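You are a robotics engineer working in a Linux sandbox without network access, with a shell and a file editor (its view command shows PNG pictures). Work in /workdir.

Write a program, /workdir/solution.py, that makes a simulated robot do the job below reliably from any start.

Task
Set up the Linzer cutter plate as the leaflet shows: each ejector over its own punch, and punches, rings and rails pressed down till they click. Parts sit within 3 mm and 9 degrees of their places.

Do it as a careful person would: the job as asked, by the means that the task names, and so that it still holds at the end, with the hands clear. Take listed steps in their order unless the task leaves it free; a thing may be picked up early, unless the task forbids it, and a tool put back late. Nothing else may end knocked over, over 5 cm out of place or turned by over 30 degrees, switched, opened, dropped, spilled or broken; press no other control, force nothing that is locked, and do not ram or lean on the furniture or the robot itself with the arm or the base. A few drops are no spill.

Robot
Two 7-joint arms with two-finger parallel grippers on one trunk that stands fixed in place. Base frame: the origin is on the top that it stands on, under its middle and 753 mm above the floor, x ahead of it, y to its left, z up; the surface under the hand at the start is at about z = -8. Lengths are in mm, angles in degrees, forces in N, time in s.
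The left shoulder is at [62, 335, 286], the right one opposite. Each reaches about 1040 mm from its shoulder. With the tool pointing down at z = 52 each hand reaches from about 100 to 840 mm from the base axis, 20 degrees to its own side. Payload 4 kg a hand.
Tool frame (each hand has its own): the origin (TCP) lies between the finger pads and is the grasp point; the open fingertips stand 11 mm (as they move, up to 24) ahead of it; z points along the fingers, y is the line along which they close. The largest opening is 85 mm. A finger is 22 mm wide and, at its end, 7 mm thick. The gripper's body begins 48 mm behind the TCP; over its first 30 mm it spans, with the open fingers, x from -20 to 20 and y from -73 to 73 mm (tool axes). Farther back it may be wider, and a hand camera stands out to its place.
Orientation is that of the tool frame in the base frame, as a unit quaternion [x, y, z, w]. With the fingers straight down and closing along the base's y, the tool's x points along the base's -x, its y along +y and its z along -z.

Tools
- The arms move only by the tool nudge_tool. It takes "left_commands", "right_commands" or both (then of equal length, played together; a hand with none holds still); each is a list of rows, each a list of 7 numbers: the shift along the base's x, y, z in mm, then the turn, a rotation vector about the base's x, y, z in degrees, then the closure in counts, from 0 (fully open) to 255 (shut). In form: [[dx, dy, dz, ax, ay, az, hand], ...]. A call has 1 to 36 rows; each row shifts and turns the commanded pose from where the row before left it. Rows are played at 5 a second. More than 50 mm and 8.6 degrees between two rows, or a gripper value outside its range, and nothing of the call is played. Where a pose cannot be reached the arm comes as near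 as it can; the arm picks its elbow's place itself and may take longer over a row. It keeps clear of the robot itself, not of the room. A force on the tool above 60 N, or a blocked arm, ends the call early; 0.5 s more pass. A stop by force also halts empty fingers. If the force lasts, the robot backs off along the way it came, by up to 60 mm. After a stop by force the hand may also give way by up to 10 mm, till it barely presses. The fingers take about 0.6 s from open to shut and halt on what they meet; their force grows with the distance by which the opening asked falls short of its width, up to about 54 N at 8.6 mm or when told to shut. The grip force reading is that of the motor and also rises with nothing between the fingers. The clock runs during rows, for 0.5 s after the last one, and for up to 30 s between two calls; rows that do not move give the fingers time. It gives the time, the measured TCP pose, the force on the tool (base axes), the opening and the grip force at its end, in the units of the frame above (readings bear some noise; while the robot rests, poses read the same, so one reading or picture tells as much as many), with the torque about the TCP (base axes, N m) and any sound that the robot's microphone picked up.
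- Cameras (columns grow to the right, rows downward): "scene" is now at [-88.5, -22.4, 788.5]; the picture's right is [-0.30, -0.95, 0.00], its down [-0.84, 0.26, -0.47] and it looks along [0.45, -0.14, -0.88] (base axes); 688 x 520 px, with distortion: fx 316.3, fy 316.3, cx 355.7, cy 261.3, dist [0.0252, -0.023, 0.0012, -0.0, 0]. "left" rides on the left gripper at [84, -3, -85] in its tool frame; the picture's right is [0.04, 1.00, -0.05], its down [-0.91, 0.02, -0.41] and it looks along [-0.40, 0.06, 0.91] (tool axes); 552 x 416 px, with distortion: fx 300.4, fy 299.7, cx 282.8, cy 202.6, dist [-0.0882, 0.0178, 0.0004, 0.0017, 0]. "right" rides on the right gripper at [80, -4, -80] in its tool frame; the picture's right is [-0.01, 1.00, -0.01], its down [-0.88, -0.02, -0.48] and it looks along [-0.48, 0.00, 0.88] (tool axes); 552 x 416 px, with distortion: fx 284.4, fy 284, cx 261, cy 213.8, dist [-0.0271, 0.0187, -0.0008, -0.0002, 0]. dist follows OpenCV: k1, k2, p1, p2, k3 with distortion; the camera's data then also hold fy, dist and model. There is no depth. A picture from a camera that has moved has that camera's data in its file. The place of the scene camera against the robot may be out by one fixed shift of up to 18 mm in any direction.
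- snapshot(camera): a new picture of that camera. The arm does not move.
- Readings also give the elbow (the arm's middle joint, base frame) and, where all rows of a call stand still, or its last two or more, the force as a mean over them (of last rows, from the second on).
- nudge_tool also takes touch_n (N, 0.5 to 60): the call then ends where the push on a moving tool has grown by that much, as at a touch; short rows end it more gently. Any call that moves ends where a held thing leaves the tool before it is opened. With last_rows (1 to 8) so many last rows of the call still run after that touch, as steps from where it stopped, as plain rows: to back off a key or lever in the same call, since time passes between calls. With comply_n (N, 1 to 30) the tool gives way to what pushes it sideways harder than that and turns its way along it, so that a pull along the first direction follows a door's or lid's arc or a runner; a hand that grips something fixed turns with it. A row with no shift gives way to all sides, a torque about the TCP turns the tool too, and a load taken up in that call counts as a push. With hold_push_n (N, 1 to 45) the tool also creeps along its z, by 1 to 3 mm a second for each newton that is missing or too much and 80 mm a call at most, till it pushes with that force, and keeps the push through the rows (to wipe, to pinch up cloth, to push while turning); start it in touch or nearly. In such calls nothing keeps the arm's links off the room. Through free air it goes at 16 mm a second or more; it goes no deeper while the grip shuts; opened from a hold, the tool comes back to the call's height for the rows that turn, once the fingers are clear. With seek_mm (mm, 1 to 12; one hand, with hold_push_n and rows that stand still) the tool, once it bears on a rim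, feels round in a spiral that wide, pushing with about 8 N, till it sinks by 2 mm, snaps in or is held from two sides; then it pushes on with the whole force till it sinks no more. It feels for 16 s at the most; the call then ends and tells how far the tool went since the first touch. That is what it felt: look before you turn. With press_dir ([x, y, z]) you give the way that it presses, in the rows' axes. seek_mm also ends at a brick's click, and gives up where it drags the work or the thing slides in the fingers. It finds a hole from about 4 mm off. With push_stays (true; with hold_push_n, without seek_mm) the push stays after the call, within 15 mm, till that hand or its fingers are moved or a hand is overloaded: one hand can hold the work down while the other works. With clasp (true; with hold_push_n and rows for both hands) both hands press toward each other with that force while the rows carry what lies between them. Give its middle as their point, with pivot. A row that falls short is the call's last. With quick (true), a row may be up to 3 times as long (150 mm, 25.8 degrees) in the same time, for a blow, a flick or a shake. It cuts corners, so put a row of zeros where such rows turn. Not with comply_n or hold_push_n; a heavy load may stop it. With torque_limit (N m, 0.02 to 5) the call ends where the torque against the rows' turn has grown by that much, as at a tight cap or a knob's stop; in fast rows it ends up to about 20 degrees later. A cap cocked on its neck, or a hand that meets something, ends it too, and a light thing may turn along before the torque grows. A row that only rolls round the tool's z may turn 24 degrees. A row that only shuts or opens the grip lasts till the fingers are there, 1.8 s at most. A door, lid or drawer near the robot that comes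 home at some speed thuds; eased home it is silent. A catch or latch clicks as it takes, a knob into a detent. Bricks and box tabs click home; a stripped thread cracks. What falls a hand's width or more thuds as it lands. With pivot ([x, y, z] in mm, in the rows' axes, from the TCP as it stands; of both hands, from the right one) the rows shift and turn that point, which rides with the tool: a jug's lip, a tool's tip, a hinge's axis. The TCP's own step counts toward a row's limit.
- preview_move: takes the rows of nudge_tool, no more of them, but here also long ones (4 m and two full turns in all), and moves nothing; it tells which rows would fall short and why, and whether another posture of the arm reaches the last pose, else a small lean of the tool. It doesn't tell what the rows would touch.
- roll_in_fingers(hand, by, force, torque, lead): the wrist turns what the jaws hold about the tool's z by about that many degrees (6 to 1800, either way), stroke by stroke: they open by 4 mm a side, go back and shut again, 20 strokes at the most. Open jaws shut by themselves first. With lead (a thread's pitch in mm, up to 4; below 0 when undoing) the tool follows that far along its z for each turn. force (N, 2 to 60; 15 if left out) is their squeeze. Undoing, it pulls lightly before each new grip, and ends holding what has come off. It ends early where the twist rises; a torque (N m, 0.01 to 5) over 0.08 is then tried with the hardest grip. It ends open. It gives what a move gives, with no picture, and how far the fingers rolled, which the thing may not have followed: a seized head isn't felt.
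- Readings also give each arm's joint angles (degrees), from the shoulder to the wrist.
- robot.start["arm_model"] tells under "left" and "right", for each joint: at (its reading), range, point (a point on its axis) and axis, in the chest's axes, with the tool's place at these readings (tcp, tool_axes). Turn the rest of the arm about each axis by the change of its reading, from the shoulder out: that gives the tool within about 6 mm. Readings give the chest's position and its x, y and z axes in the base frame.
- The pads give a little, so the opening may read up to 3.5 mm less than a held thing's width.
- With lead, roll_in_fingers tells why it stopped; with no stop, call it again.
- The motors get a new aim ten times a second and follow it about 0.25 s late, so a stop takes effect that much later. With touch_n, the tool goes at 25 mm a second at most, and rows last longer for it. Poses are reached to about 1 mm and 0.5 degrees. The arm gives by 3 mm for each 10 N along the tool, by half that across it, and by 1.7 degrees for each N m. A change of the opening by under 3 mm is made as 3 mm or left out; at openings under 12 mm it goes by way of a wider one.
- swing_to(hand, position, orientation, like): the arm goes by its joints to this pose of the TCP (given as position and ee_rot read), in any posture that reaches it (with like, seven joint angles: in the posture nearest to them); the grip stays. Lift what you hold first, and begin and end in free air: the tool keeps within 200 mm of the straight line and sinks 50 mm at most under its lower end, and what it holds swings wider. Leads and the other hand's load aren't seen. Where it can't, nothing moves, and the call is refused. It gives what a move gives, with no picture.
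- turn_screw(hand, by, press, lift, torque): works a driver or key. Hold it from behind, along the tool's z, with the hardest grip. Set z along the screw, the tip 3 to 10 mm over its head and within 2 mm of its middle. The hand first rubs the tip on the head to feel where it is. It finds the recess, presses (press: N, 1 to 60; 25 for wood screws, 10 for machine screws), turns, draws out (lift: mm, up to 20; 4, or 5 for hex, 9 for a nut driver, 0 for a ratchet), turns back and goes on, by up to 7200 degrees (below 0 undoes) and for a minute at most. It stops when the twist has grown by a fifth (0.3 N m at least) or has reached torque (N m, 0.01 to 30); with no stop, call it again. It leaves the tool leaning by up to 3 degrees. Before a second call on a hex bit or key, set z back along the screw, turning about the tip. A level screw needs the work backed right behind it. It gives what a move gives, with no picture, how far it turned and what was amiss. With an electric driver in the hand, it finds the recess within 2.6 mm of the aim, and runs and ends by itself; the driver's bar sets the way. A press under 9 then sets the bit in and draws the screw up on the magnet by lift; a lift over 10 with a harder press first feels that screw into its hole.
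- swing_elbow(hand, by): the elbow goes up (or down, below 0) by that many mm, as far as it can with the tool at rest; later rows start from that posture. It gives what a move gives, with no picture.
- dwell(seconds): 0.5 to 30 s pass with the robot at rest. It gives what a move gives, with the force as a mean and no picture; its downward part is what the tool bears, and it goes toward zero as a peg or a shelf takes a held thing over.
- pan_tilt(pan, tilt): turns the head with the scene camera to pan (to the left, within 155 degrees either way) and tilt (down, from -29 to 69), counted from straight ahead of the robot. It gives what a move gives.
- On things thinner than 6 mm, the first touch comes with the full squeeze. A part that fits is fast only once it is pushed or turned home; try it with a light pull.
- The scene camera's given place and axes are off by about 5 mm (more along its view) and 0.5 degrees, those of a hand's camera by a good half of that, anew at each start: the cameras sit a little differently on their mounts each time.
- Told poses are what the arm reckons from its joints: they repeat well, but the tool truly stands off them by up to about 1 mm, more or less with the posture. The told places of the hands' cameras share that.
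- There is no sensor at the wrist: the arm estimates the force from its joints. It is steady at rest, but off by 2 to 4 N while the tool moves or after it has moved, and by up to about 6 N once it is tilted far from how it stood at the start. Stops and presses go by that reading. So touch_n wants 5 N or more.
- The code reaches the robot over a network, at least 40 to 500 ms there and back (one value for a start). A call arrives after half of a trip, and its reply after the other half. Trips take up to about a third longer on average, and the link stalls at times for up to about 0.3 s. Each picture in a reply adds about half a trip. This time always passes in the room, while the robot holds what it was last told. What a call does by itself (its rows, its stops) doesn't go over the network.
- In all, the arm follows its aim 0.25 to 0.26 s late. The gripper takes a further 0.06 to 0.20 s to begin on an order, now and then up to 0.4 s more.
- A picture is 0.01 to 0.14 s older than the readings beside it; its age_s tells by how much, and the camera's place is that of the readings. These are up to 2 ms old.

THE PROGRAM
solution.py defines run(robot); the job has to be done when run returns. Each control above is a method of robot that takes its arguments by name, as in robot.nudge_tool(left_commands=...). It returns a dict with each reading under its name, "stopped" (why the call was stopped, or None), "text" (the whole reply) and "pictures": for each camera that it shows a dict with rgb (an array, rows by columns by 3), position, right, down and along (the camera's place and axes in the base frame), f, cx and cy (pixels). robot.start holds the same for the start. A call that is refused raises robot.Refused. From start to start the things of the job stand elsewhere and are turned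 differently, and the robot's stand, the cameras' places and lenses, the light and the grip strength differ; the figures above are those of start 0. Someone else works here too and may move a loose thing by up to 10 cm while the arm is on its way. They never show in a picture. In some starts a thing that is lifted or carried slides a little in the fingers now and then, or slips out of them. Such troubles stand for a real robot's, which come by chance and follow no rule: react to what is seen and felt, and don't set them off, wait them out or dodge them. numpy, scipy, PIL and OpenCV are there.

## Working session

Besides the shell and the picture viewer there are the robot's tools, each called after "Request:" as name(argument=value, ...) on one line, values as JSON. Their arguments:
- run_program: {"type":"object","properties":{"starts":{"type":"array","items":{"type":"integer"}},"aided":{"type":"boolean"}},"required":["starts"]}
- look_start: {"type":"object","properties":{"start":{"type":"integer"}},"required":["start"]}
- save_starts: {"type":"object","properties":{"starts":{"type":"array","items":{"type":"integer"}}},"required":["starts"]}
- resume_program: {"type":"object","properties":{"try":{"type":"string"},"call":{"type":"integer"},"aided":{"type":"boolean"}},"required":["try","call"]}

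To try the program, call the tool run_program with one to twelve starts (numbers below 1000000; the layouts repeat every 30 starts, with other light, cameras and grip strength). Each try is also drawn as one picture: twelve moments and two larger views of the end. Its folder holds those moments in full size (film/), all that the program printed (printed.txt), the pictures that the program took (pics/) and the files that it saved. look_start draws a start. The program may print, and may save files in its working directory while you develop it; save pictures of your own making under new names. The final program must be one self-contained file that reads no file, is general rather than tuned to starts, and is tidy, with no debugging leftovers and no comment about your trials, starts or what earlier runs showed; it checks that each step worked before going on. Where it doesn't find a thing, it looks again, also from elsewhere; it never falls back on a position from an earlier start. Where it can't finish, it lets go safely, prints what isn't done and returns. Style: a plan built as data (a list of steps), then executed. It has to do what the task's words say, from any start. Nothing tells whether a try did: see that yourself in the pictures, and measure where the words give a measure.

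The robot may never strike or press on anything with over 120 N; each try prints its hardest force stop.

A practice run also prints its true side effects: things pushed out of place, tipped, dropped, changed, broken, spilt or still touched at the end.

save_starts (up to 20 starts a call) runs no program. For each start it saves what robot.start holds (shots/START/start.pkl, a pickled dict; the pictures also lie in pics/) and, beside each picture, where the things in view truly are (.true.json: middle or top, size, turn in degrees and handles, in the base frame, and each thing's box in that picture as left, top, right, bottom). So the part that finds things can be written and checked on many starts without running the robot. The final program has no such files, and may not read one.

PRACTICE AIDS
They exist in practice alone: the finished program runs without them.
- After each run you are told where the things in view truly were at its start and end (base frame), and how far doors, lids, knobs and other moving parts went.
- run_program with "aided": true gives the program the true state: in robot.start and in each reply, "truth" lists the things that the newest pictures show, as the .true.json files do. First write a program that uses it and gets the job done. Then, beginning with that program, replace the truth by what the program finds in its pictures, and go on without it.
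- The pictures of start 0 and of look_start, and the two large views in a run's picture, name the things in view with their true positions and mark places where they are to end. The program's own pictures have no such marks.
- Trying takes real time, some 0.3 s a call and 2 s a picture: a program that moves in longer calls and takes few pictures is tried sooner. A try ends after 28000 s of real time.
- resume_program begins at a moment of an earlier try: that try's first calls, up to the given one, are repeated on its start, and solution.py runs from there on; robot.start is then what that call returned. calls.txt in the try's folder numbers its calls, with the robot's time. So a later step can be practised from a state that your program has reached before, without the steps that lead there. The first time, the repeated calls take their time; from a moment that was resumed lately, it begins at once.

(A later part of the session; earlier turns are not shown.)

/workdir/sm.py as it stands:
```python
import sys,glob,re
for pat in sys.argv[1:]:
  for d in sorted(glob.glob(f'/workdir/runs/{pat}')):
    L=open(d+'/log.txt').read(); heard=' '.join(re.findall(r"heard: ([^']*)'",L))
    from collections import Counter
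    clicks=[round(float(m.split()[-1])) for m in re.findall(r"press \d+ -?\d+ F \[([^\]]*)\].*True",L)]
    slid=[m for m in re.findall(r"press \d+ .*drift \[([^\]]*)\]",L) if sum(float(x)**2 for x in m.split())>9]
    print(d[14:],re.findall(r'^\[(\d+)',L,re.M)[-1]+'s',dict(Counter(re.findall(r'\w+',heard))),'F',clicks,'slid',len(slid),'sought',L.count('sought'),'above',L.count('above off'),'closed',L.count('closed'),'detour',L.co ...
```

Request:
run_program(starts=[171,166,154,156,159,160,162,164])

```text
start 171: the program ran to its end; ended at 1202 s after 817 calls; force stops 0; side effects: none; picture: runs/022_start171/film.png
truly, at the start (base frame, mm): star ejector middle [327.0, 320.0, 10.0], turned -63.0 degrees; heart ejector middle [420.0, 261.0, 10.0], turned 89.0 degrees; diamond ejector middle [321.0, 177.0, 10.0], turned -123.0 degrees; star punch middle [191.0, 361.0, 1.0], turned -2.0 degrees; fluted ring middle [234.0, -332.0, 17.0], turned 153.0 degrees; heart punch middle [232.0, 307.0, 14.0], turned -82.0 degrees; fluted ring middle [215.0, -396.0, 17.0], turned -106.0 degrees; diamond punch middle [435.0, -25.0, 1.0], turned 77.0 degrees; fluted ring middle [380.0, -341.0, 17.0], turned -15.0 degrees; roller rail middle [322.0, -404.0, 11.0], turned -71.0 degrees; roller rail middle [339.0, -540.0, 6.0], turned 1.0 degrees; cutter plate leaflet middle [564.0, -110.0, 130.0], turned -88.0 degrees; cutter plate middle [321.0, -116.0, 5.0], turned -88.0 degrees; punch board middle [291.0, 200.0, -3.0], turned -88.0 degrees; ring board middle [328.0, -391.0, -3.0], turned -88.0 degrees; green towel middle [281.0, -702.0, 17.0], its own corners [[316.0, -660.0, -5.0], [178.0, -747.0, 19.0], [299.0, -643.0, -7.0], [427.0, -674.0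, -4.0]], 16% lying open
truly, at the end (base frame, mm): star ejector middle [319.0, -45.0, 17.0], turned -89.0 degrees; heart ejector middle [321.0, -117.0, 17.0], turned -89.0 degrees; diamond ejector middle [323.0, -188.0, 17.0], turned -87.0 degrees; star punch middle [319.0, -44.0, 19.0], turned -16.0 degrees; fluted ring middle [319.0, -45.0, 19.0], turned 151.0 degrees; heart punch middle [320.0, -117.0, 19.0], turned -88.0 degrees; fluted ring middle [321.0, -117.0, 19.0], turned -178.0 degrees; diamond punch middle [323.0, -188.0, 19.0], turned -90.0 degrees; fluted ring middle [323.0, -188.0, 19.0], turned -149.0 degrees; roller rail middle [377.0, -115.0, 19.0], turned -88.0 degrees; roller rail middle [265.0, -118.0, 19.0], turned -88.0 degrees; green towel middle [281.0, -702.0, 17.0], its own corners [[316.0, -660.0, -5.0], [178.0, -747.0, 19.0], [299.0, -643.0, -7.0], [427.0, -674.0, -4.0]], 16% lying open; punch board middle [291.0, 200.0, -3.0], turned -88.0 degrees; ring board middle [328.0, -391.0, -3.0], turned -88.0 degrees
Trying again: the ring does not click there.
Trying again: the ring does not click there.
Trying again: the rail is not where it was.
done 11

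start 166: the program ran to its end; ended at 1093 s after 653 calls; force stops 0; side effects: none; picture: runs/022_start166/film.png
truly, at the start (base frame, mm): star ejector middle [355.0, 363.0, 13.0], turned 96.0 degrees; heart ejector middle [449.0, 497.0, 0.0], turned 121.0 degrees; diamond ejector middle [276.0, 252.0, 13.0], turned -138.0 degrees; star punch middle [262.0, 345.0, 20.0], turned -42.0 degrees; fluted ring middle [286.0, -180.0, 20.0], turned -174.0 degrees; heart punch middle [354.0, 291.0, 17.0], turned -62.0 degrees; fluted ring middle [206.0, -21.0, 8.0], turned -57.0 degrees; diamond punch middle [315.0, 497.0, 3.0], turned -163.0 degrees; fluted ring middle [173.0, -384.0, 8.0], turned 21.0 degrees; roller rail middle [335.0, -257.0, 14.0], turned -95.0 degrees; roller rail middle [459.0, -328.0, 11.0], turned 60.0 degrees; ring board middle [326.0, -266.0, -2.0], turned -112.0 degrees; cutter plate leaflet middle [604.0, 80.0, 129.0], turned -93.0 degrees; cutter plate middle [353.0, 60.0, 7.0], turned -91.0 degrees; punch board middle [359.0, 335.0, -2.0], turned -91.0 degrees; green towel middle [287.0, -523.0, 18.0], its own corners [[323.0, -483.0, -4.0], [181.0, -563.0, 20.0], [307.0, -465.0, -6.0], [433.0, -502.0, -3.0]], 16% lying open
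truly, at the end (base frame, mm): star ejector middle [353.0, 139.0, 20.0], turned -19.0 degrees; heart ejector middle [352.0, 62.0, 20.0], turned -93.0 degrees; diamond ejector middle [352.0, -17.0, 20.0], turned -91.0 degrees; star punch middle [354.0, 139.0, 23.0], turned -91.0 degrees; fluted ring middle [354.0, 139.0, 22.0], turned -121.0 degrees; heart punch middle [352.0, 61.0, 22.0], turned -91.0 degrees; fluted ring middle [353.0, 61.0, 22.0], turned -91.0 degrees; diamond punch middle [351.0, -17.0, 22.0], turned -90.0 degrees; fluted ring middle [351.0, -17.0, 22.0], turned -90.0 degrees; roller rail middle [414.0, 60.0, 22.0], turned 89.0 degrees; roller rail middle [291.0, 62.0, 22.0], turned -91.0 degrees; green towel middle [287.0, -523.0, 18.0], its own corners [[323.0, -483.0, -4.0], [181.0, -563.0, 20.0], [307.0, -465.0, -6.0], [433.0, -502.0, -3.0]], 16% lying open; punch board middle [359.0, 335.0, -2.0], turned -91.0 degrees
Trying again: the ring does not click there.
done 11

start 154: the program ran to its end; ended at 1207 s after 779 calls; force stops 0; side effects: none; picture: runs/022_start154/film.png
truly, at the start (base frame, mm): star ejector middle [367.0, 305.0, 10.0], turned 51.0 degrees; heart ejector middle [432.0, 339.0, 10.0], turned 109.0 degrees; diamond ejector middle [281.0, 400.0, 10.0], turned 104.0 degrees; star punch middle [212.0, 236.0, 17.0], turned -55.0 degrees; fluted ring middle [319.0, -204.0, 17.0], turned 179.0 degrees; heart punch middle [267.0, 81.0, 2.0], turned -18.0 degrees; fluted ring middle [262.0, -342.0, 11.0], turned -52.0 degrees; diamond punch middle [205.0, 318.0, 13.0], turned -174.0 degrees; fluted ring middle [383.0, -385.0, 17.0], turned 173.0 degrees; roller rail middle [412.0, -261.0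, 17.0], turned 121.0 degrees; roller rail middle [477.0, -291.0, 11.0], turned 123.0 degrees; cutter plate leaflet middle [614.0, 39.0, 117.0], turned -84.0 degrees; ring board middle [408.0, -271.0, -4.0], turned -75.0 degrees; cutter plate middle [374.0, 13.0, 4.0], turned -84.0 degrees; green towel middle [381.0, -573.0, 16.0], its own corners [[412.0, -528.0, -6.0], [282.0, -626.0, 18.0], [395.0, -513.0, -8.0], [524.0, -534.0, -5.0]], 16% lying open; punch board middle [345.0, 287.0, -4.0], turned -84.0 degrees
truly, at the end (base frame, mm): star ejector middle [366.0, 87.0, 17.0], turned -11.0 degrees; heart ejector middle [374.0, 14.0, 17.0], turned -82.0 degrees; diamond ejector middle [381.0, -60.0, 17.0], turned 97.0 degrees; star punch middle [367.0, 87.0, 19.0], turned -83.0 degrees; fluted ring middle [366.0, 87.0, 19.0], turned 126.0 degrees; heart punch middle [373.0, 14.0, 19.0], turned -84.0 degrees; fluted ring middle [374.0, 14.0, 19.0], turned -23.0 degrees; diamond punch middle [382.0, -60.0, 19.0], turned -85.0 degrees; fluted ring middle [382.0, -60.0, 19.0], turned 66.0 degrees; roller rail middle [316.0, 8.0, 19.0], turned 96.0 degrees; roller rail middle [431.0, 20.0, 19.0], turned 96.0 degrees; green towel middle [381.0, -573.0, 16.0], its own corners [[412.0, -528.0, -6.0], [282.0, -626.0, 18.0], [395.0, -513.0, -8.0], [524.0, -534.0, -5.0]], 16% lying open; punch board middle [345.0, 284.0, -4.0], turned -83.0 degrees
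Trying again: the heart punch is not where it was.
Trying again: the heart punch slipped out.
Trying again: the ring does not click there.
Trying again: the ring does not click there.
done 11

start 156: the program ran to its end; ended at 1302 s after 1011 calls; force stops 0; side effects: none; picture: runs/022_start156/film.png
truly, at the start (base frame, mm): star ejector middle [253.0, 363.0, 18.0], turned 107.0 degrees; heart ejector middle [243.0, 297.0, 18.0], turned -29.0 degrees; diamond ejector middle [362.0, 332.0, 18.0], turned -111.0 degrees; star punch middle [441.0, 323.0, 25.0], turned 102.0 degrees; fluted ring middle [275.0, -129.0, 25.0], turned 30.0 degrees; heart punch middle [475.0, 414.0, 22.0], turned 9.0 degrees; fluted ring middle [252.0, -224.0, 25.0], turned 73.0 degrees; diamond punch middle [419.0, 275.0, 21.0], turned -66.0 degrees; fluted ring middle [180.0, -293.0, 13.0], turned 127.0 degrees; roller rail middle [372.0, -218.0, 25.0], turned 63.0 degrees; roller rail middle [463.0, -261.0, 20.0], turned 110.0 degrees; cutter plate leaflet middle [610.0, 71.0, 137.0], turned -93.0 degrees; cutter plate middle [364.0, 75.0, 12.0], turned -92.0 degrees; ring board middle [344.0, -211.0, 4.0], turned -87.0 degrees; punch board middle [366.0, 348.0, 4.0], turned -99.0 degrees
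truly, at the end (base frame, mm): star ejector middle [367.0, 150.0, 25.0], turned 124.0 degrees; heart ejector middle [364.0, 74.0, 25.0], turned -91.0 degrees; diamond ejector middle [361.0, 0.0, 25.0], turned -93.0 degrees; star punch middle [367.0, 151.0, 27.0], turned -22.0 degrees; fluted ring middle [367.0, 150.0, 27.0], turned -32.0 degrees; heart punch middle [364.0, 75.0, 27.0], turned -92.0 degrees; fluted ring middle [364.0, 75.0, 27.0], turned 118.0 degrees; diamond punch middle [361.0, 0.0, 27.0], turned 89.0 degrees; fluted ring middle [361.0, 0.0, 28.0], turned 28.0 degrees; roller rail middle [372.0, -218.0, 25.0], turned 63.0 degrees; roller rail middle [463.0, -261.0, 20.0], turned 110.0 degrees; green towel middle [288.0, -506.0, 24.0], its own corners [[325.0, -467.0, 2.0], [181.0, -545.0, 26.0], [309.0, -449.0, 0.0], [434.0, -488.0, 3.0]], 16% lying open; punch board middle [365.0, 347.0, 4.0], turned -98.0 degrees
Trying again: what seemed the heart punch is the diamond punch.
Trying again: the heart punch slipped out.
Trying again: the ring does not stand in its seat.
Trying again: the ring is nowhere to be seen.
Trying again: the ring is nowhere to be seen.
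Trying again: the ring is nowhere to be seen.
Trying again: the ring is nowhere to be seen.
Trying again: the ring is nowhere to be seen.
Trying again: the ring is nowhere to be seen.
Trying again: the ring is nowhere to be seen.
Trying again: the ring is nowhere to be seen.
Trying again: the ring is nowhere to be seen.
Trying again: the ring is nowhere to be seen.
Trying again: the ring is nowhere to be seen.
Trying again: the ring is nowhere to be seen.
Trying again: the ring is nowhere to be seen.
Trying again: the ring is nowhere to be seen.
Trying again: the ring is nowhere to be seen.
NOT DONE ring
done 8

start 159: the program ran to its end; ended at 805 s after 562 calls; force stops 0; side effects: none; picture: runs/022_start159/film.png
truly, at the start (base frame, mm): star ejector middle [354.0, 218.0, 11.0], turned 172.0 degrees; heart ejector middle [201.0, 237.0, -1.0], turned -112.0 degrees; diamond ejector middle [412.0, 343.0, 11.0], turned -49.0 degrees; star punch middle [495.0, 378.0, 18.0], turned -66.0 degrees; fluted ring middle [243.0, -191.0, 18.0], turned -168.0 degrees; heart punch middle [281.0, 169.0, 4.0], turned 152.0 degrees; fluted ring middle [176.0, -69.0, 7.0], turned 29.0 degrees; diamond punch middle [499.0, 316.0, 14.0], turned 97.0 degrees; fluted ring middle [174.0, -175.0, 7.0], turned -92.0 degrees; roller rail middle [295.0, -269.0, 18.0], turned 66.0 degrees; roller rail middle [389.0, -374.0, 13.0], turned -140.0 degrees; ring board middle [302.0, -278.0, -3.0], turned -107.0 degrees; cutter plate leaflet middle [595.0, -52.0, 118.0], turned -98.0 degrees; punch board middle [389.0, 293.0, -3.0], turned -104.0 degrees; cutter plate middle [341.0, 2.0, 6.0], turned -97.0 degrees
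truly, at the end (base frame, mm): star ejector middle [350.0, 78.0, 19.0], turned -170.0 degrees; heart ejector middle [341.0, 2.0, 19.0], turned -97.0 degrees; diamond ejector middle [332.0, -75.0, 19.0], turned -97.0 degrees; star punch middle [350.0, 77.0, 21.0], turned -169.0 degrees; fluted ring middle [350.0, 78.0, 21.0], turned 143.0 degrees; heart punch middle [341.0, 2.0, 21.0], turned -97.0 degrees; fluted ring middle [341.0, 2.0, 21.0], turned 53.0 degrees; diamond punch middle [332.0, -74.0, 21.0], turned 83.0 degrees; fluted ring middle [332.0, -74.0, 21.0], turned -67.0 degrees; roller rail middle [281.0, 9.0, 21.0], turned 83.0 degrees; roller rail middle [400.0, -5.0, 21.0], turned 83.0 degrees; green towel middle [216.0, -571.0, 18.0], its own corners [[257.0, -535.0, -5.0], [107.0, -601.0, 19.0], [243.0, -516.0, -7.0], [364.0, -566.0, -4.0]], 16% lying open; punch board middle [389.0, 293.0, -3.0], turned -104.0 degrees
done 11

start 160: the program ran to its end; ended at 1088 s after 694 calls; force stops 0; side effects: none; picture: runs/022_start160/film.png
truly, at the start (base frame, mm): star ejector middle [268.0, 302.0, 19.0], turned 110.0 degrees; heart ejector middle [214.0, 476.0, 13.0], turned -176.0 degrees; diamond ejector middle [395.0, 339.0, 19.0], turned 59.0 degrees; star punch middle [486.0, 446.0, 26.0], turned 119.0 degrees; fluted ring middle [250.0, -140.0, 26.0], turned -132.0 degrees; heart punch middle [305.0, 498.0, 23.0], turned 48.0 degrees; fluted ring middle [449.0, -290.0, 26.0], turned 167.0 degrees; diamond punch middle [480.0, 478.0, 22.0], turned 68.0 degrees; fluted ring middle [204.0, -361.0, 26.0], turned -142.0 degrees; roller rail middle [347.0, -197.0, 21.0], turned -109.0 degrees; roller rail middle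 [212.0, -66.0, 18.0], turned 70.0 degrees; cutter plate leaflet middle [625.0, 42.0, 125.0], turned -95.0 degrees; cutter plate middle [387.0, 49.0, 14.0], turned -82.0 degrees; ring board middle [322.0, -240.0, 6.0], turned -94.0 degrees; punch board middle [361.0, 372.0, 6.0], turned -93.0 degrees
truly, at the end (base frame, mm): star ejector middle [377.0, 124.0, 27.0], turned 63.0 degrees; heart ejector middle [387.0, 49.0, 27.0], turned -83.0 degrees; diamond ejector middle [396.0, -25.0, 27.0], turned 101.0 degrees; star punch middle [377.0, 125.0, 29.0], turned -10.0 degrees; fluted ring middle [376.0, 124.0, 29.0], turned -112.0 degrees; heart punch middle [386.0, 49.0, 29.0], turned -83.0 degrees; fluted ring middle [386.0, 49.0, 29.0], turned 128.0 degrees; diamond punch middle [396.0, -25.0, 29.0], turned -83.0 degrees; fluted ring middle [396.0, -25.0, 29.0], turned 128.0 degrees; roller rail middle [328.0, 42.0, 29.0], turned 98.0 degrees; roller rail middle [445.0, 57.0, 29.0], turned -82.0 degrees; green towel middle [268.0, -533.0, 26.0], its own corners [[306.0, -494.0, 3.0], [161.0, -568.0, 27.0], [292.0, -476.0, 1.0], [415.0, -519.0, 5.0]], 16% lying open; punch board middle [360.0, 372.0, 6.0], turned -93.0 degrees
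Trying again: the heart punch slipped out.
Trying again: the star ejector slipped out.
Trying again: the ring does not click there.
done 11

start 162: the program ran to its end; ended at 908 s after 578 calls; force stops 0; side effects: none; picture: runs/022_start162/film.png
truly, at the start (base frame, mm): star ejector middle [366.0, 258.0, 10.0], turned 14.0 degrees; heart ejector middle [194.0, 329.0, 10.0], turned -14.0 degrees; diamond ejector middle [218.0, 238.0, 10.0], turned -50.0 degrees; star punch middle [239.0, -68.0, 6.0], turned 98.0 degrees; fluted ring middle [289.0, -247.0, 17.0], turned -72.0 degrees; heart punch middle [167.0, 169.0, 3.0], turned -77.0 degrees; fluted ring middle [226.0, -168.0, 12.0], turned -20.0 degrees; diamond punch middle [373.0, 413.0, 2.0], turned -49.0 degrees; fluted ring middle [189.0, -242.0, 6.0], turned -78.0 degrees; roller rail middle [370.0, -290.0, 17.0], turned 80.0 degrees; roller rail middle [452.0, -310.0, 17.0], turned 97.0 degrees; cutter plate leaflet middle [594.0, 19.0, 122.0], turned -84.0 degrees; cutter plate middle [392.0, -26.0, 6.0], turned -87.0 degrees; punch board middle [322.0, 251.0, -3.0], turned -90.0 degrees; ring board middle [359.0, -312.0, -3.0], turned -88.0 degrees; green towel middle [336.0, -613.0, 18.0], its own corners [[368.0, -569.0, -5.0], [235.0, -665.0, 19.0], [350.0, -553.0, -7.0], [479.0, -576.0, -3.0]], 16% lying open
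truly, at the end (base frame, mm): star ejector middle [388.0, 48.0, 18.0], turned -87.0 degrees; heart ejector middle [391.0, -26.0, 18.0], turned -87.0 degrees; diamond ejector middle [395.0, -98.0, 18.0], turned -86.0 degrees; star punch middle [387.0, 49.0, 20.0], turned 57.0 degrees; fluted ring middle [388.0, 48.0, 20.0], turned -87.0 degrees; heart punch middle [391.0, -25.0, 20.0], turned -87.0 degrees; fluted ring middle [391.0, -25.0, 20.0], turned -87.0 degrees; diamond punch middle [395.0, -98.0, 20.0], turned -86.0 degrees; fluted ring middle [395.0, -98.0, 20.0], turned -87.0 degrees; roller rail middle [449.0, -22.0, 20.0], turned 93.0 degrees; roller rail middle [334.0, -28.0, 20.0], turned 93.0 degrees; green towel middle [336.0, -613.0, 18.0], its own corners [[368.0, -569.0, -5.0], [235.0, -665.0, 19.0], [350.0, -553.0, -7.0], [479.0, -576.0, -3.0]], 16% lying open; punch board middle [322.0, 251.0, -3.0], turned -90.0 degrees
Trying again: the star punch has moved.
done 11

start 164: the program ran to its end; ended at 1428 s after 832 calls; force stops 0; side effects: none; picture: runs/022_start164/film.png
truly, at the start (base frame, mm): star ejector middle [169.0, 357.0, 7.0], turned 15.0 degrees; heart ejector middle [333.0, 243.0, 18.0], turned 128.0 degrees; diamond ejector middle [438.0, 270.0, 18.0], turned -148.0 degrees; star punch middle [217.0, 214.0, 26.0], turned -30.0 degrees; fluted ring middle [247.0, -259.0, 26.0], turned -66.0 degrees; heart punch middle [423.0, 392.0, 11.0], turned 169.0 degrees; fluted ring middle [209.0, -315.0, 26.0], turned -41.0 degrees; diamond punch middle [188.0, 99.0, 10.0], turned 89.0 degrees; fluted ring middle [220.0, -106.0, 14.0], turned 180.0 degrees; roller rail middle [323.0, -331.0,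 26.0], turned -79.0 degrees; roller rail middle [205.0, -449.0, 20.0], turned 41.0 degrees; cutter plate leaflet middle [571.0, -77.0, 138.0], turned -91.0 degrees; ring board middle [312.0, -344.0, 5.0], turned -85.0 degrees; cutter plate middle [341.0, -53.0, 14.0], turned -94.0 degrees; green towel middle [265.0, -632.0, 25.0], its own corners [[301.0, -592.0, 3.0], [159.0, -673.0, 27.0], [285.0, -574.0, 1.0], [411.0, -611.0, 4.0]], 16% lying open
truly, at the end (base frame, mm): star ejector middle [347.0, 25.0, 27.0], turned 49.0 degrees; heart ejector middle [342.0, -53.0, 27.0], turned -94.0 degrees; diamond ejector middle [336.0, -131.0, 27.0], turned 86.0 degrees; star punch middle [348.0, 24.0, 29.0], turned -94.0 degrees; fluted ring middle [336.0, -131.0, 29.0], turned -94.0 degrees; heart punch middle [341.0, -53.0, 29.0], turned -94.0 degrees; fluted ring middle [341.0, -53.0, 29.0], turned -64.0 degrees; diamond punch middle [336.0, -131.0, 29.0], turned -95.0 degrees; fluted ring middle [347.0, 25.0, 29.0], turned 150.0 degrees; roller rail middle [402.0, -58.0, 29.0], turned -94.0 degrees; roller rail middle [280.0, -49.0, 29.0], turned -94.0 degrees; green towel middle [265.0, -632.0, 25.0], its own corners [[301.0, -592.0, 3.0], [159.0, -673.0, 27.0], [285.0, -574.0, 1.0], [411.0, -611.0, 4.0]], 16% lying open; punch board middle [316.0, 252.0, 5.0], turned -93.0 degrees; ring board middle [312.0, -344.0, 5.0], turned -85.0 degrees
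Trying again: the heart punch slipped out.
Trying again: the diamond punch slipped out.
Trying again: the diamond punch slipped out.
Trying again: the diamond punch slipped out.
Trying again: the ring does not click there.
done 11
```

```bash
cd /workdir && python3 sm.py '022*'; grep -nE 'assign|inspect|standoff|TROUBLE|blocked|seated' runs/022_start156/log.txt | cut -c1-220 | head -90
```

```text
022_start154 1718s {'snap': 8} F [9, 7, 7, 30, 28, 41, 8] slid 0 sought 0 above 13 closed 19 detour 1 joints 18 refused 0 limit 0 blocked 1
022_start156 1771s {'snap': 5} F [12, 7, 21, 26, 18] slid 0 sought 2 above 9 closed 12 detour 0 joints 10 refused 0 limit 0 blocked 0
022_start159 1277s {'snap': 8} F [46, 41, 37, 39, 28, 39, 21, 23] slid 1 sought 0 above 11 closed 14 detour 0 joints 4 refused 0 limit 0 blocked 0
022_start160 1583s {'snap': 8} F [36, 41, 39, 20, 41, 38, 20, 35] slid 0 sought 1 above 12 closed 18 detour 0 joints 5 refused 0 limit 0 blocked 0
022_start162 1422s {'snap': 8} F [34, 27, 28, 19, 19, 22, 10] slid 1 sought 2 above 11 closed 14 detour 0 joints 3 refused 0 limit 0 blocked 0
022_start164 1950s {'snap': 9, 'pop': 1} F [40, 28, 35, 34, 42, 41, 41, 20, 20] slid 1 sought 1 above 12 closed 20 detour 2 joints 14 refused 0 limit 0 blocked 2
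022_start166 1653s {'snap': 8} F [43, 40, 35, 18, 24, 17, 29, 20] slid 2 sought 2 above 12 closed 16 detour 0 joints 4 refused 0 limit 0 blocked 0
022_start171 1763s {'snap': 8} F [27, 20, 28, 28, 20, 20, 22, 6] slid 1 sought 0 above 13 closed 21 detour 2 joints 10 refused 0 limit 0 blocked 2
21:[336 v14] assign rail [ 372. -217.   23.] 0.61 2.7 []
22:[384 v14] assign rail [ 463. -260.   19.] 0.73 2.7 [(0.15, 1.6)]
23:[442 v14] assign diamond ejector [361. 332.  17.] 0.72 3.4 []
24:[445 v14] assign heart ejector [242. 297.  17.] 0.78 3.2 []
25:[447 v14] assign star ejector [252. 363.  17.] 0.78 3.2 [(0.25, 1.7)]
26:[457 v14] assign ring [ 274. -129.   24.] 0.63 2.9 []
27:[458 v14] assign ring [ 252. -224.   25.] 0.69 2.8 []
28:[460 v14] assign ring [ 179. -294.   12.] 0.63 2.5 [(0.13, 1.3)]
29:[489 v14] assign star punch [441. 323.  23.] 0.4 2.5 []
30:[492 v14] assign diamond punch [478. 414.  22.] 0.63 2.1 []
31:[495 v14] assign heart punch [ 292. -482.   11.] 0.56 1.1 [(0.49, 1.1)]
36:[526 v16] inspect star punch left {'star punch': (0.51, 2.68), 'heart punch': (0.32, 1.94), 'diamond punch': (0.36, 2.07)} moved [ 0.61 -0.59  0.88] [0.54, 0.48]
40:[531 v17] standoff 0.56 360 [ 0.3   0.25 -0.02] [441.66 322.69  24.19]
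55:[559 v20] seated? star punch 0.57 [-0.06 -0.22  1.02] [-0.05  0.3  -0.32] click 0 0.1450855206262709
72:[601 v30] assign heart punch [419. 273.  22.] 0.42 1.9 [(0.58, 1.8)]
77:[621 v32] inspect heart punch left {'heart punch': (0.37, 2.12), 'diamond punch': (0.6, 2.85)} moved [ 0.27  2.12 -0.25] [0.48, 0.71]
79:[621 v32] TROUBLE what seemed the heart punch is the diamond punch
83:[640 v34] inspect heart punch left {'heart punch': (0.46, 2.39), 'diamond punch': (0.36, 2.02)} moved [-10.95  -2.16  -3.76] [0.46, 0.46]
87:[649 v35] standoff 0.38 275 [-1.08 -0.62 -0.04] [465.59 411.5   18.36]
92:[664 v35] TROUBLE the heart punch slipped out
96:[679 v38] assign heart punch [479. 419.  12.] 0.5 2.3 [(0.45, 0.9)]
100:[692 v40] inspect heart punch left {'heart punch': (0.54, 2.64), 'diamond punch': (0.36, 1.99)} moved [ 0.87 -0.05  6.1 ] [0.58, 0.51]
104:[700 v41] standoff 0.58 275 [ 0.33 -0.62 -0.04] [480.32 417.97  18.15]
116:[733 v44] inspect heart punch left {'heart punch': (0.52, 2.69), 'diamond punch': (0.26, 1.84)} moved [-1.02 -0.39 -0.01] [0.41, 0.62]
120:[736 v45] standoff 0.58 265 [ 0.18 -0.    0.01] [440.68 405.    25.04]
135:[760 v48] seated? heart punch 0.61 [ 0.06 -0.24  0.91] [ 0.08 -0.22  0.94] click 1 0.2233719275163257
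145:[784 v50] inspect diamond punch left {'diamond punch': (0.64, 2.96)} moved [ 0.37  0.8  -0.07] [0.53, 0.75]
149:[787 v51] standoff 0.71 294 [ 0.76 -0.89 -0.03] [420.08 274.77  21.36]
161:[818 v54] inspect diamond punch left {'diamond punch': (0.58, 2.91)} moved [ 0.04 -0.05 -1.19] [0.66, 0.51]
165:[821 v55] standoff 0.55 221 [ 0.1  -0.59  0.01] [440.32 284.94  24.42]
180:[845 v58] seated? diamond punch 0.75 [ 0.52 -0.06  1.22] [ 0.33 -0.15  1.32] click 2 0.2305414462863322
192:[878 v60] inspect star ejector right {'star ejector': (0.8, 3.42), 'heart ejector': (0.66, 2.99), 'diamond ejector': (0.63, 2.86)} moved [-0.26  0.61  0.33] [0.78, 0.82]
195:[881 v61] standoff 0.81 629 [ 0.12  0.21 -0.03] [251.63 363.49  17.3 ]
206:[905 v63] seated? star ejector 0.87 [ 0.16 -0.08  0.26] [-0.48 -0.04 -0.2 ] click 0 
211:[920 v65] inspect heart ejector right {'heart ejector': (0.83, 3.5), 'diamond ejector': (0.62, 2.83)} moved [-0.02  0.46 -0.24] [0.82, 0.84]
215:[935 v66] standoff 0.82 586 [-0.21 -0.29 -0.05] [241.92 297.31  16.78]
226:[964 v68] seated? heart ejector 0.82 [ 0.89 -0.03 -0.5 ] [ 0.01 -0.07 -0.14] click 3 
231:[973 v70] inspect diamond ejector left {'diamond ejector': (0.66, 3.06)} moved [-0.03 -0.26  1.65] [0.65, 0.67]
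234:[976 v71] standoff 0.71 588 [-0.22  0.05 -0.14] [361.09 331.99  17.93]
247:[1010 v73] seated? diamond ejector 0.86 [-0.42  0.38 -0.7 ] [-0.25  0.35  0.15] click 3 
255:[1019 v75] inspect ring left {'ring': (0.54, 2.7)} moved [-0.01 -0.25  0.66] [0.58, 0.5]
258:[1022 v76] standoff 0.61 557 [ 0.46 -0.04 -0.07] [ 275.03 -129.06   24.88]
271:[1115 v78] seated? ring 0.75 [-0.59 -0.99 -0.13] [ 0.07 -0.13  0.19] click 3 
285:[1146 v80] inspect ring left {'ring': (0.58, 2.78)} moved [-0.57 -0.16 -0.25] [0.6, 0.57]
288:[1149 v81] standoff 0.52 557 [ 0.04  0.32 -0.16] [ 251.71 -223.69   24.45]
299:[1177 v83] seated? ring 0.72 [0.51 0.03 0.54] [ 0.18  0.25 -0.2 ] click 4 
310:[1203 v85] inspect ring left {'ring': (0.62, 2.8)} moved [-2.31 -0.5  -1.31] [0.61, 0.63]
313:[1206 v86] standoff 0.62 424 [ 0.23 -0.16 -0.03] [ 177.09 -294.55   10.67]
324:[1235 v88] seated? ring 0.45 [-0.75 -0.14  0.96] [-0.03 -0.32  0.2 ] click 5 
327:[1239 v89] seated? ring 0.49 [0.05 0.27 1.6 ] [-0.25 -0.29 -0.71] click 5 
330:[1244 v90] seated? ring 0.49 [0.09 0.02 1.64] [-0.34 -0.15 -1.05] click 5 
331:[1244 v90] TROUBLE the ring does not stand in its seat
345:[1284 v103] assign ring [ 396. -492.   22.] 0.42 1.0 [(0.43, 0.9)]
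346:[1284 v103] TROUBLE the ring is nowhere to be seen
358:[1315 v113] assign ring [ 397. -492.   22.] 0.42 1.0 [(0.44, 0.9)]
359:[1315 v113] TROUBLE the ring is nowhere to be seen
371:[1352 v123] assign ring [ 396. -492.   23.] 0.42 1.0 [(0.41, 0.9)]
372:[1352 v123] TROUBLE the ring is nowhere to be seen
384:[1387 v133] assign ring [ 396. -492.   22.] 0.42 1.0 [(0.42, 0.9)]
385:[1387 v133] TROUBLE the ring is nowhere to be seen
397:[1427 v143] assign ring [ 396. -493.   23.] 0.44 1.0 [(0.44, 0.9)]
398:[1427 v143] TROUBLE the ring is nowhere to be seen
410:[1459 v153] assign ring [ 397. -492.   22.] 0.43 1.0 [(0.43, 0.9)]
411:[1459 v153] TROUBLE the ring is nowhere to be seen
423:[1498 v163] assign ring [ 396. -492.   22.] 0.42 1.0 [(0.41, 1.0)]
424:[1498 v163] TROUBLE the ring is nowhere to be seen
436:[1530 v173] assign ring [ 307. -534.   23.] 0.44 1.0 [(0.41, 0.9)]
437:[1530 v173] TROUBLE the ring is nowhere to be seen
449:[1566 v183] assign ring [ 396. -492.   22.] 0.41 0.9 [(0.4, 0.9)]
450:[1566 v183] TROUBLE the ring is nowhere to be seen
462:[1599 v193] assign ring [ 396. -492.   22.] 0.42 1.0 [(0.44, 0.9)]
463:[1599 v193] TROUBLE the ring is nowhere to be seen
475:[1635 v203] assign ring [ 396. -492.   22.] 0.44 1.0 [(0.45, 0.9)]
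476:[1635 v203] TROUBLE the ring is nowhere to be seen
488:[1667 v213] assign ring [ 396. -492.   22.] 0.43 1.0 [(0.43, 0.9)]
489:[1667 v213] TROUBLE the ring is nowhere to be seen
501:[1700 v223] assign ring [ 396. -492.   23.] 0.45 1.1 [(0.45, 0.9)]
502:[1700 v223] TROUBLE the ring is nowhere to be seen
514:[1736 v233] assign ring [ 307. -534.   23.] 0.43 0.9 [(0.41, 0.9)]
515:[1736 v233] TROUBLE the ring is nowhere to be seen
527:[1767 v243] assign ring [ 396. -492.   23.] 0.43 1.0 [(0.43, 0.9)]
528:[1767 v243] TROUBLE the ring is nowhere to be seen
```

View /workdir/runs/022_start156/film.png

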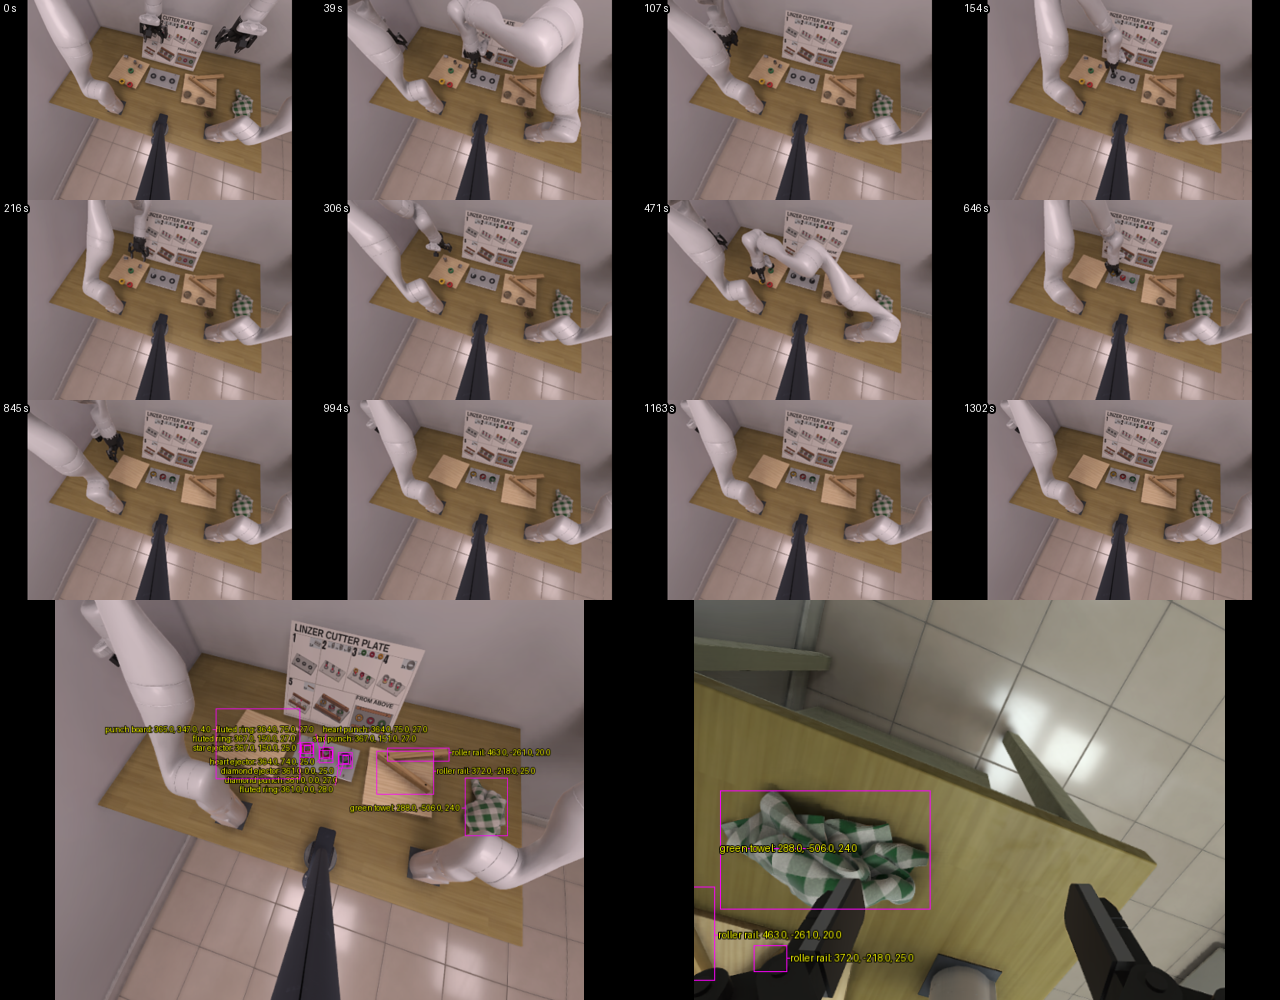

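```bash
cd /workdir && sed -n '32,70p;305,346p' runs/022_start156/log.txt | cut -c1-230
```

```text
[495 v14] ===== star punch in its pocket call 53
[496 v14] grip star punch tilt 2 seat left cost 0.5 w 24.9 open 38.9 z [-0.02 -0.04 -1.  ] x [-0.42 -0.91  0.04] goal [365. 150.  11.]
[517 v14] travel left [420.95 327.79 111.06] 15 [  1.  35.   0. 101.   1.  62.   3.] [ 5. -0.  7.  0. -4.  0.  4.] 1.0
[522 v15] travel left [460.64 318.2  111.06] 25 [  29.   23.   36.  131.  -57.   19. -119.] [ 3.  0.  4.  0. -2.  1.  2.] 1.0
[526 v16] inspect star punch left {'star punch': (0.51, 2.68), 'heart punch': (0.32, 1.94), 'diamond punch': (0.36, 2.07)} moved [ 0.61 -0.59  0.88] [0.54, 0.48]
[526 v16] ends star punch 1 [0.22435468582711268, None]
[526 v16] grip star punch tilt 1 seat left cost 1.9 w 24.9 open 38.9 z [ 0.01 -0.   -1.  ] x [0.4  0.92 0.  ] goal [365. 150.  11.]
[530 v16] travel left [441.83 321.97  91.01] 16 [  1.  28.  -0. 117.   0.  35. -67.] [ 17.   1.  23.   1. -18.   2.  17.] 1.0
[531 v17] standoff 0.56 360 [ 0.3   0.25 -0.02] [441.66 322.69  24.19]
[535 v17]   reply left nudge_tool 6 {'touch_n': 12} 127.4 [442.5, 322.2, 46.1] F [0.3, -0.4, -0.3] gap 38.9 []
[536 v17] closed star punch 24.8 expected 24.9 F [ 0.5 -0.6  0. ] 88.8
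[543 v17] travel left [364.34 149.48  86.73] 17 [ 30.  26.  -0. 122.   0.  32.  26.] [ -8.   1. -11.  -0.   9.   1. -10.] 0.0
[545 v18] hold star punch 0.56 103 [-0.18  0.14 -0.01] [-0.03 -0.78 -0.57] gap 24.8
[545 v18] hold star punch 0.57 105 [-2.37  0.04  2.7 ] [ 0.37  0.03 -0.2 ] gap 24.8
[545 v18]   so [-0.08  0.14  0.  ]
[545 v18] plate 0.85 1844 [0.36 0.03 0.19] -0.06
[551 v18] above off [-0.23 -0.08  8.88] [-0.15 -0.03  0.07] F [ 0.9  0.7 -0.8] gap 24.8 click 0
[553 v18]   reply left nudge_tool 5 {'touch_n': 7} 141.5 [365.1, 149.7, 49.1] F [0.8, 0.1, 2.4] gap 24.8 []
[553 v18] lowered off [0.27 0.02 1.38] [0.   0.02 0.07] F [0.8 0.1 2.4] gap 24.8 click 0
[554 v19] hold star punch 0.54 92 [-0.22  0.2  -0.14] [0.26 0.18 1.02] gap 24.8
[554 v19] hold star punch 0.54 92 [-0.22  0.2  -0.14] [0.26 0.18 1.02] gap 24.8
[554 v19]   so [-0.46  0.37  0.  ]
[559 v20] plate 0.86 1809 [-0.05 -0.18 -0.05] 0.02
[559 v20] seated? star punch 0.57 [-0.06 -0.22  1.02] [-0.05  0.3  -0.32] click 0 0.1450855206262709
[561 v20] travel left [365.65 149.93  80.48] 2 [ 30.  27.  -0. 122.   0.  31.  27.] [ -8.   1. -11.  -0.  10.   0. -11.] 1.0
[564 v20]   reply left nudge_tool 4 {'touch_n': 7} 152.1 [365.5, 149.7, 66.3] F [1.4, -0.7, 0.4] gap 0.0 ['stopped in row 4 (left hand): the force on the tool changed by as much as was asked; the commanded pose now li']
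[564 v20] touched star punch [-0.15 -0.23  1.82] [ 1.4 -0.7  0.4]
[566 v20]   reply left nudge_tool 2 {} 153.1 [365.3, 149.4, 65.0] F [2.0, -1.3, 11.8] gap 0.0 ['heard: snap']
[566 v20]   press 14 14 F [ 2.  -1.3 11.8] drift [-0.2 -0.3 -1.3] 0.0 True
[568 v20] ===== heart punch in its pocket call 91
[575 v20] travel left [329.15 111.83 221.81] 20 [  36.   10.    0.  113.   -3.   55. -124.] [ 9. -0. 10.  0. -2.  0.  2.] 1.0
[577 v21] travel left [329.15 231.83 221.81] 5 [  16.    3.    0.  121.   -4.   55. -104.] [16. -1. 17.  1. -1. -0.  2.] 1.0
[579 v22] travel left [329.15 351.83 221.81] 5 [ -9.   2.   0. 122.  -4.  57. -79.] [27. -1. 28.  1. -0. -0.  1.] 1.0
[582 v23] travel left [329.15 471.83 221.81] 5 [-31.   7.   0. 116.  -4.  59. -57.] [33.  1. 37.  1. -5.  1.  6.] 1.0
[584 v24] travel left [329.15 591.83 221.81] 5 [-46.  16.   0. 104.  -3.  62. -42.] [ 33.   3.  43.   1. -14.   3.  15.] 2.0
[589 v25] travel right [320.42  46.21 215.66] 27 [  76.   25.   32.   96.  -17.   61. -128.] [-25.  -1. -36.  -1.  17.  -2. -16.] 0.0
[591 v26] travel right [320.42 -73.79 215.66] 5 [  42.   12.    0.  111.   -3.   54. -130.] [-2.  0. -2. -0.  1.  0. -0.] 1.0
[594 v27] travel right [ 320.42 -193.79  215.66] 5 [  24.    4.    0.  121.   -4.   53. -111.] [ 3. -0.  4.  0. -1. -0.  0.] 0.0
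[596 v28] travel right [ 320.42 -313.79  215.66] 5 [ -1.   1.   0. 125.  -4.  55. -86.] [15. -1. 14.  0.  0. -0.  0.] 0.0
[1187 v83]   press 23 22 F [ 2.1 -1.3 17.8] drift [-0.4  0.3 -1.2] 38.9 True
[1190 v83] ===== ring round an ejector call 466
[1194 v83] grip ring tilt 1 seat left cost 5.8 w 49.4 open 63.4 z [-0.32 -0.1  -0.94] x [ 0.87  0.35 -0.34] goal [360.   0.  10.]
[1199 v83] travel left [ 178.86 -289.17  101.98] 28 [ 65.  47.  -0.  87. -49.  41. -81.] [-2.  0. -3.  0.  2. -1. -1.] 1.0
[1202 v84] travel left [ 182.73 -290.66  101.98] 9 [ 65.  68.   0.  37. -29.  92. -58.] [-1.  0. -6.  0.  5. -1. -2.] 0.0
[1203 v85] inspect ring left {'ring': (0.62, 2.8)} moved [-2.31 -0.5  -1.31] [0.61, 0.63]
[1203 v85] grip ring tilt 1 seat left cost 5.8 w 49.4 open 63.4 z [-0.31 -0.12 -0.94] x [ 0.87  0.35 -0.33] goal [360.   0.  10.]
[1205 v85] travel left [ 194.59 -287.22   73.36] 5 [ 68.  56.  -0.  63. -22.  62. -80.] [ 1. -0.  2. -0. -2.  0.  1.] 0.0
[1206 v86] standoff 0.62 424 [ 0.23 -0.16 -0.03] [ 177.09 -294.55   10.67]
[1210 v86]   reply left nudge_tool 7 {'touch_n': 12} 732.6 [180.8, -293.5, 30.8] F [0.9, -2.2, -0.5] gap 63.2 []
[1212 v86] closed ring 49.1 expected 49.4 F [ 0.9 -0.9  0.4] 88.0
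[1219 v86] travel left [361.42  -3.37  84.71] 15 [53. 46.  0. 84.  8. 69. 20.] [-5.  1. -8. -1.  6.  1. -5.] 1.0
[1220 v87] hold ring 0.71 169 [ 0.61  0.02 -0.46] [-0.33 -0.22  0.24] gap 49.1
[1220 v87] hold ring 0.77 197 [ 1.26  0.02 -1.17] [-0.38  0.07  0.26] gap 49.1
[1220 v87] plate 0.66 1322 [-0.45  1.2   0.67] -0.01
[1226 v87] above off [-0.6  -0.12 22.19] [ 0.42 -0.3   0.05] F [ 0.7  0.8 -1.2] gap 49.1 click 5
[1231 v87]   reply left nudge_tool 12 {'touch_n': 7} 747.3 [360.6, -1.1, 46.9] F [-0.5, -0.9, 3.7] gap 49.1 []
[1231 v87] lowered off [ 0.1  -0.42  1.39] [ 0.33 -0.23  0.06] F [-0.5 -0.9  3.7] gap 49.1 click 5
[1235 v88] plate 0.68 1274 [ 0.14 -0.9   0.04] 0.05
[1235 v88] seated? ring 0.45 [-0.75 -0.14  0.96] [-0.03 -0.32  0.2 ] click 5 
[1238 v88] travel left [362.96   6.98 158.08] 14 [ 36.  33.   0.  93. -17.  65. -50.] [ 4. -0.  6.  0. -3.  1.  3.] 1.0
[1239 v89] plate 0.71 2178 [ 0.44 -0.56  0.23] -0.3
[1239 v89] seated? ring 0.49 [0.05 0.27 1.6 ] [-0.25 -0.29 -0.71] click 5 
[1243 v89] travel left [355.5   -2.93 158.08] 26 [ 60.  23.   0. 111.  26.  40.  98.] [-20.   3. -28.  -1.  15.   7. -14.] 0.0
[1244 v90] plate 0.66 3543 [-0.01  0.23 -0.22] 0.06
[1244 v90] seated? ring 0.49 [0.09 0.02 1.64] [-0.34 -0.15 -1.05] click 5 
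[1244 v90] TROUBLE the ring does not stand in its seat
[1245 v90] travel left [365.08  -2.79 183.64] 4 [ 51.  25.   0. 100.   7.  53. 112.] [-22.   4. -33.  -1.  18.   4. -16.] 0.0
[1249 v91] travel left [361.22   7.75 183.64] 16 [47. 29.  0. 91.  0. 66.  1.] [-3.  0. -4. -0.  2.  0. -2.] 0.0
[1253 v92] travel left [354.02  -0.86 183.64] 16 [  44.   24.    0.  101.   -7.   52. -112.] [ 16.   1.  23.   0. -12.   3.  11.] 1.0
[1255 v93] travel left [329.15 111.85 221.81] 5 [  36.   10.    0.  113.   -3.   55. -124.] [26.  0. 31.  1. -6.  1.  7.] 1.0
[1257 v94] travel left [329.15 231.85 221.81] 5 [  16.    3.    0.  121.   -4.   55. -104.] [35. -1. 36.  1. -1. -0.  2.] 1.0
[1260 v95] travel left [329.15 351.85 221.81] 5 [ -9.   2.   0. 122.  -4.  57. -79.] [45. -1. 46.  1. -1. -0.  2.] 1.0
[1262 v96] travel left [329.15 471.85 221.81] 5 [-31.   7.   0. 116.  -4.  59. -57.] [51.  3. 59.  1. -9.  2. 12.] 2.0
[1264 v97] travel left [329.15 591.85 221.81] 5 [-46.  16.   0. 104.  -3.  62. -42.] [ 41.   6.  56.   1. -19.   4.  21.] 1.0
[1269 v98] travel right [320.42  46.23 215.66] 27 [  76.   25.   32.   96.  -17.   61. -128.] [ 2.  1.  3. -0. -2.  1.  2.] 1.0
[1274 v99] travel right [320.42 -73.77 215.66] 5 [  42.   12.    0.  111.   -3.   54. -130.] [ 31.   1.  38.   1. -10.   1.  11.] 1.0
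[1277 v100] travel right [ 320.42 -193.77  215.66] 5 [  24.    4.    0.  121.   -4.   53. -111.] [39. -0. 42.  1. -3.  0.  5.] 1.0
[1279 v101] travel right [ 320.42 -313.77  215.66] 5 [ -1.   1.   0. 125.  -4.  55. -86.] [50. -2. 50.  1.  1. -0. -1.] 2.0
[1281 v102] travel right [ 320.42 -433.77  215.66] 5 [-25.   4.   0. 121.  -4.  56. -62.] [61.  2. 66.  2. -6.  1.  9.] 3.0
[1284 v103] assign ring [ 396. -492.   22.] 0.42 1.0 [(0.43, 0.9)]
[1284 v103] TROUBLE the ring is nowhere to be seen
```

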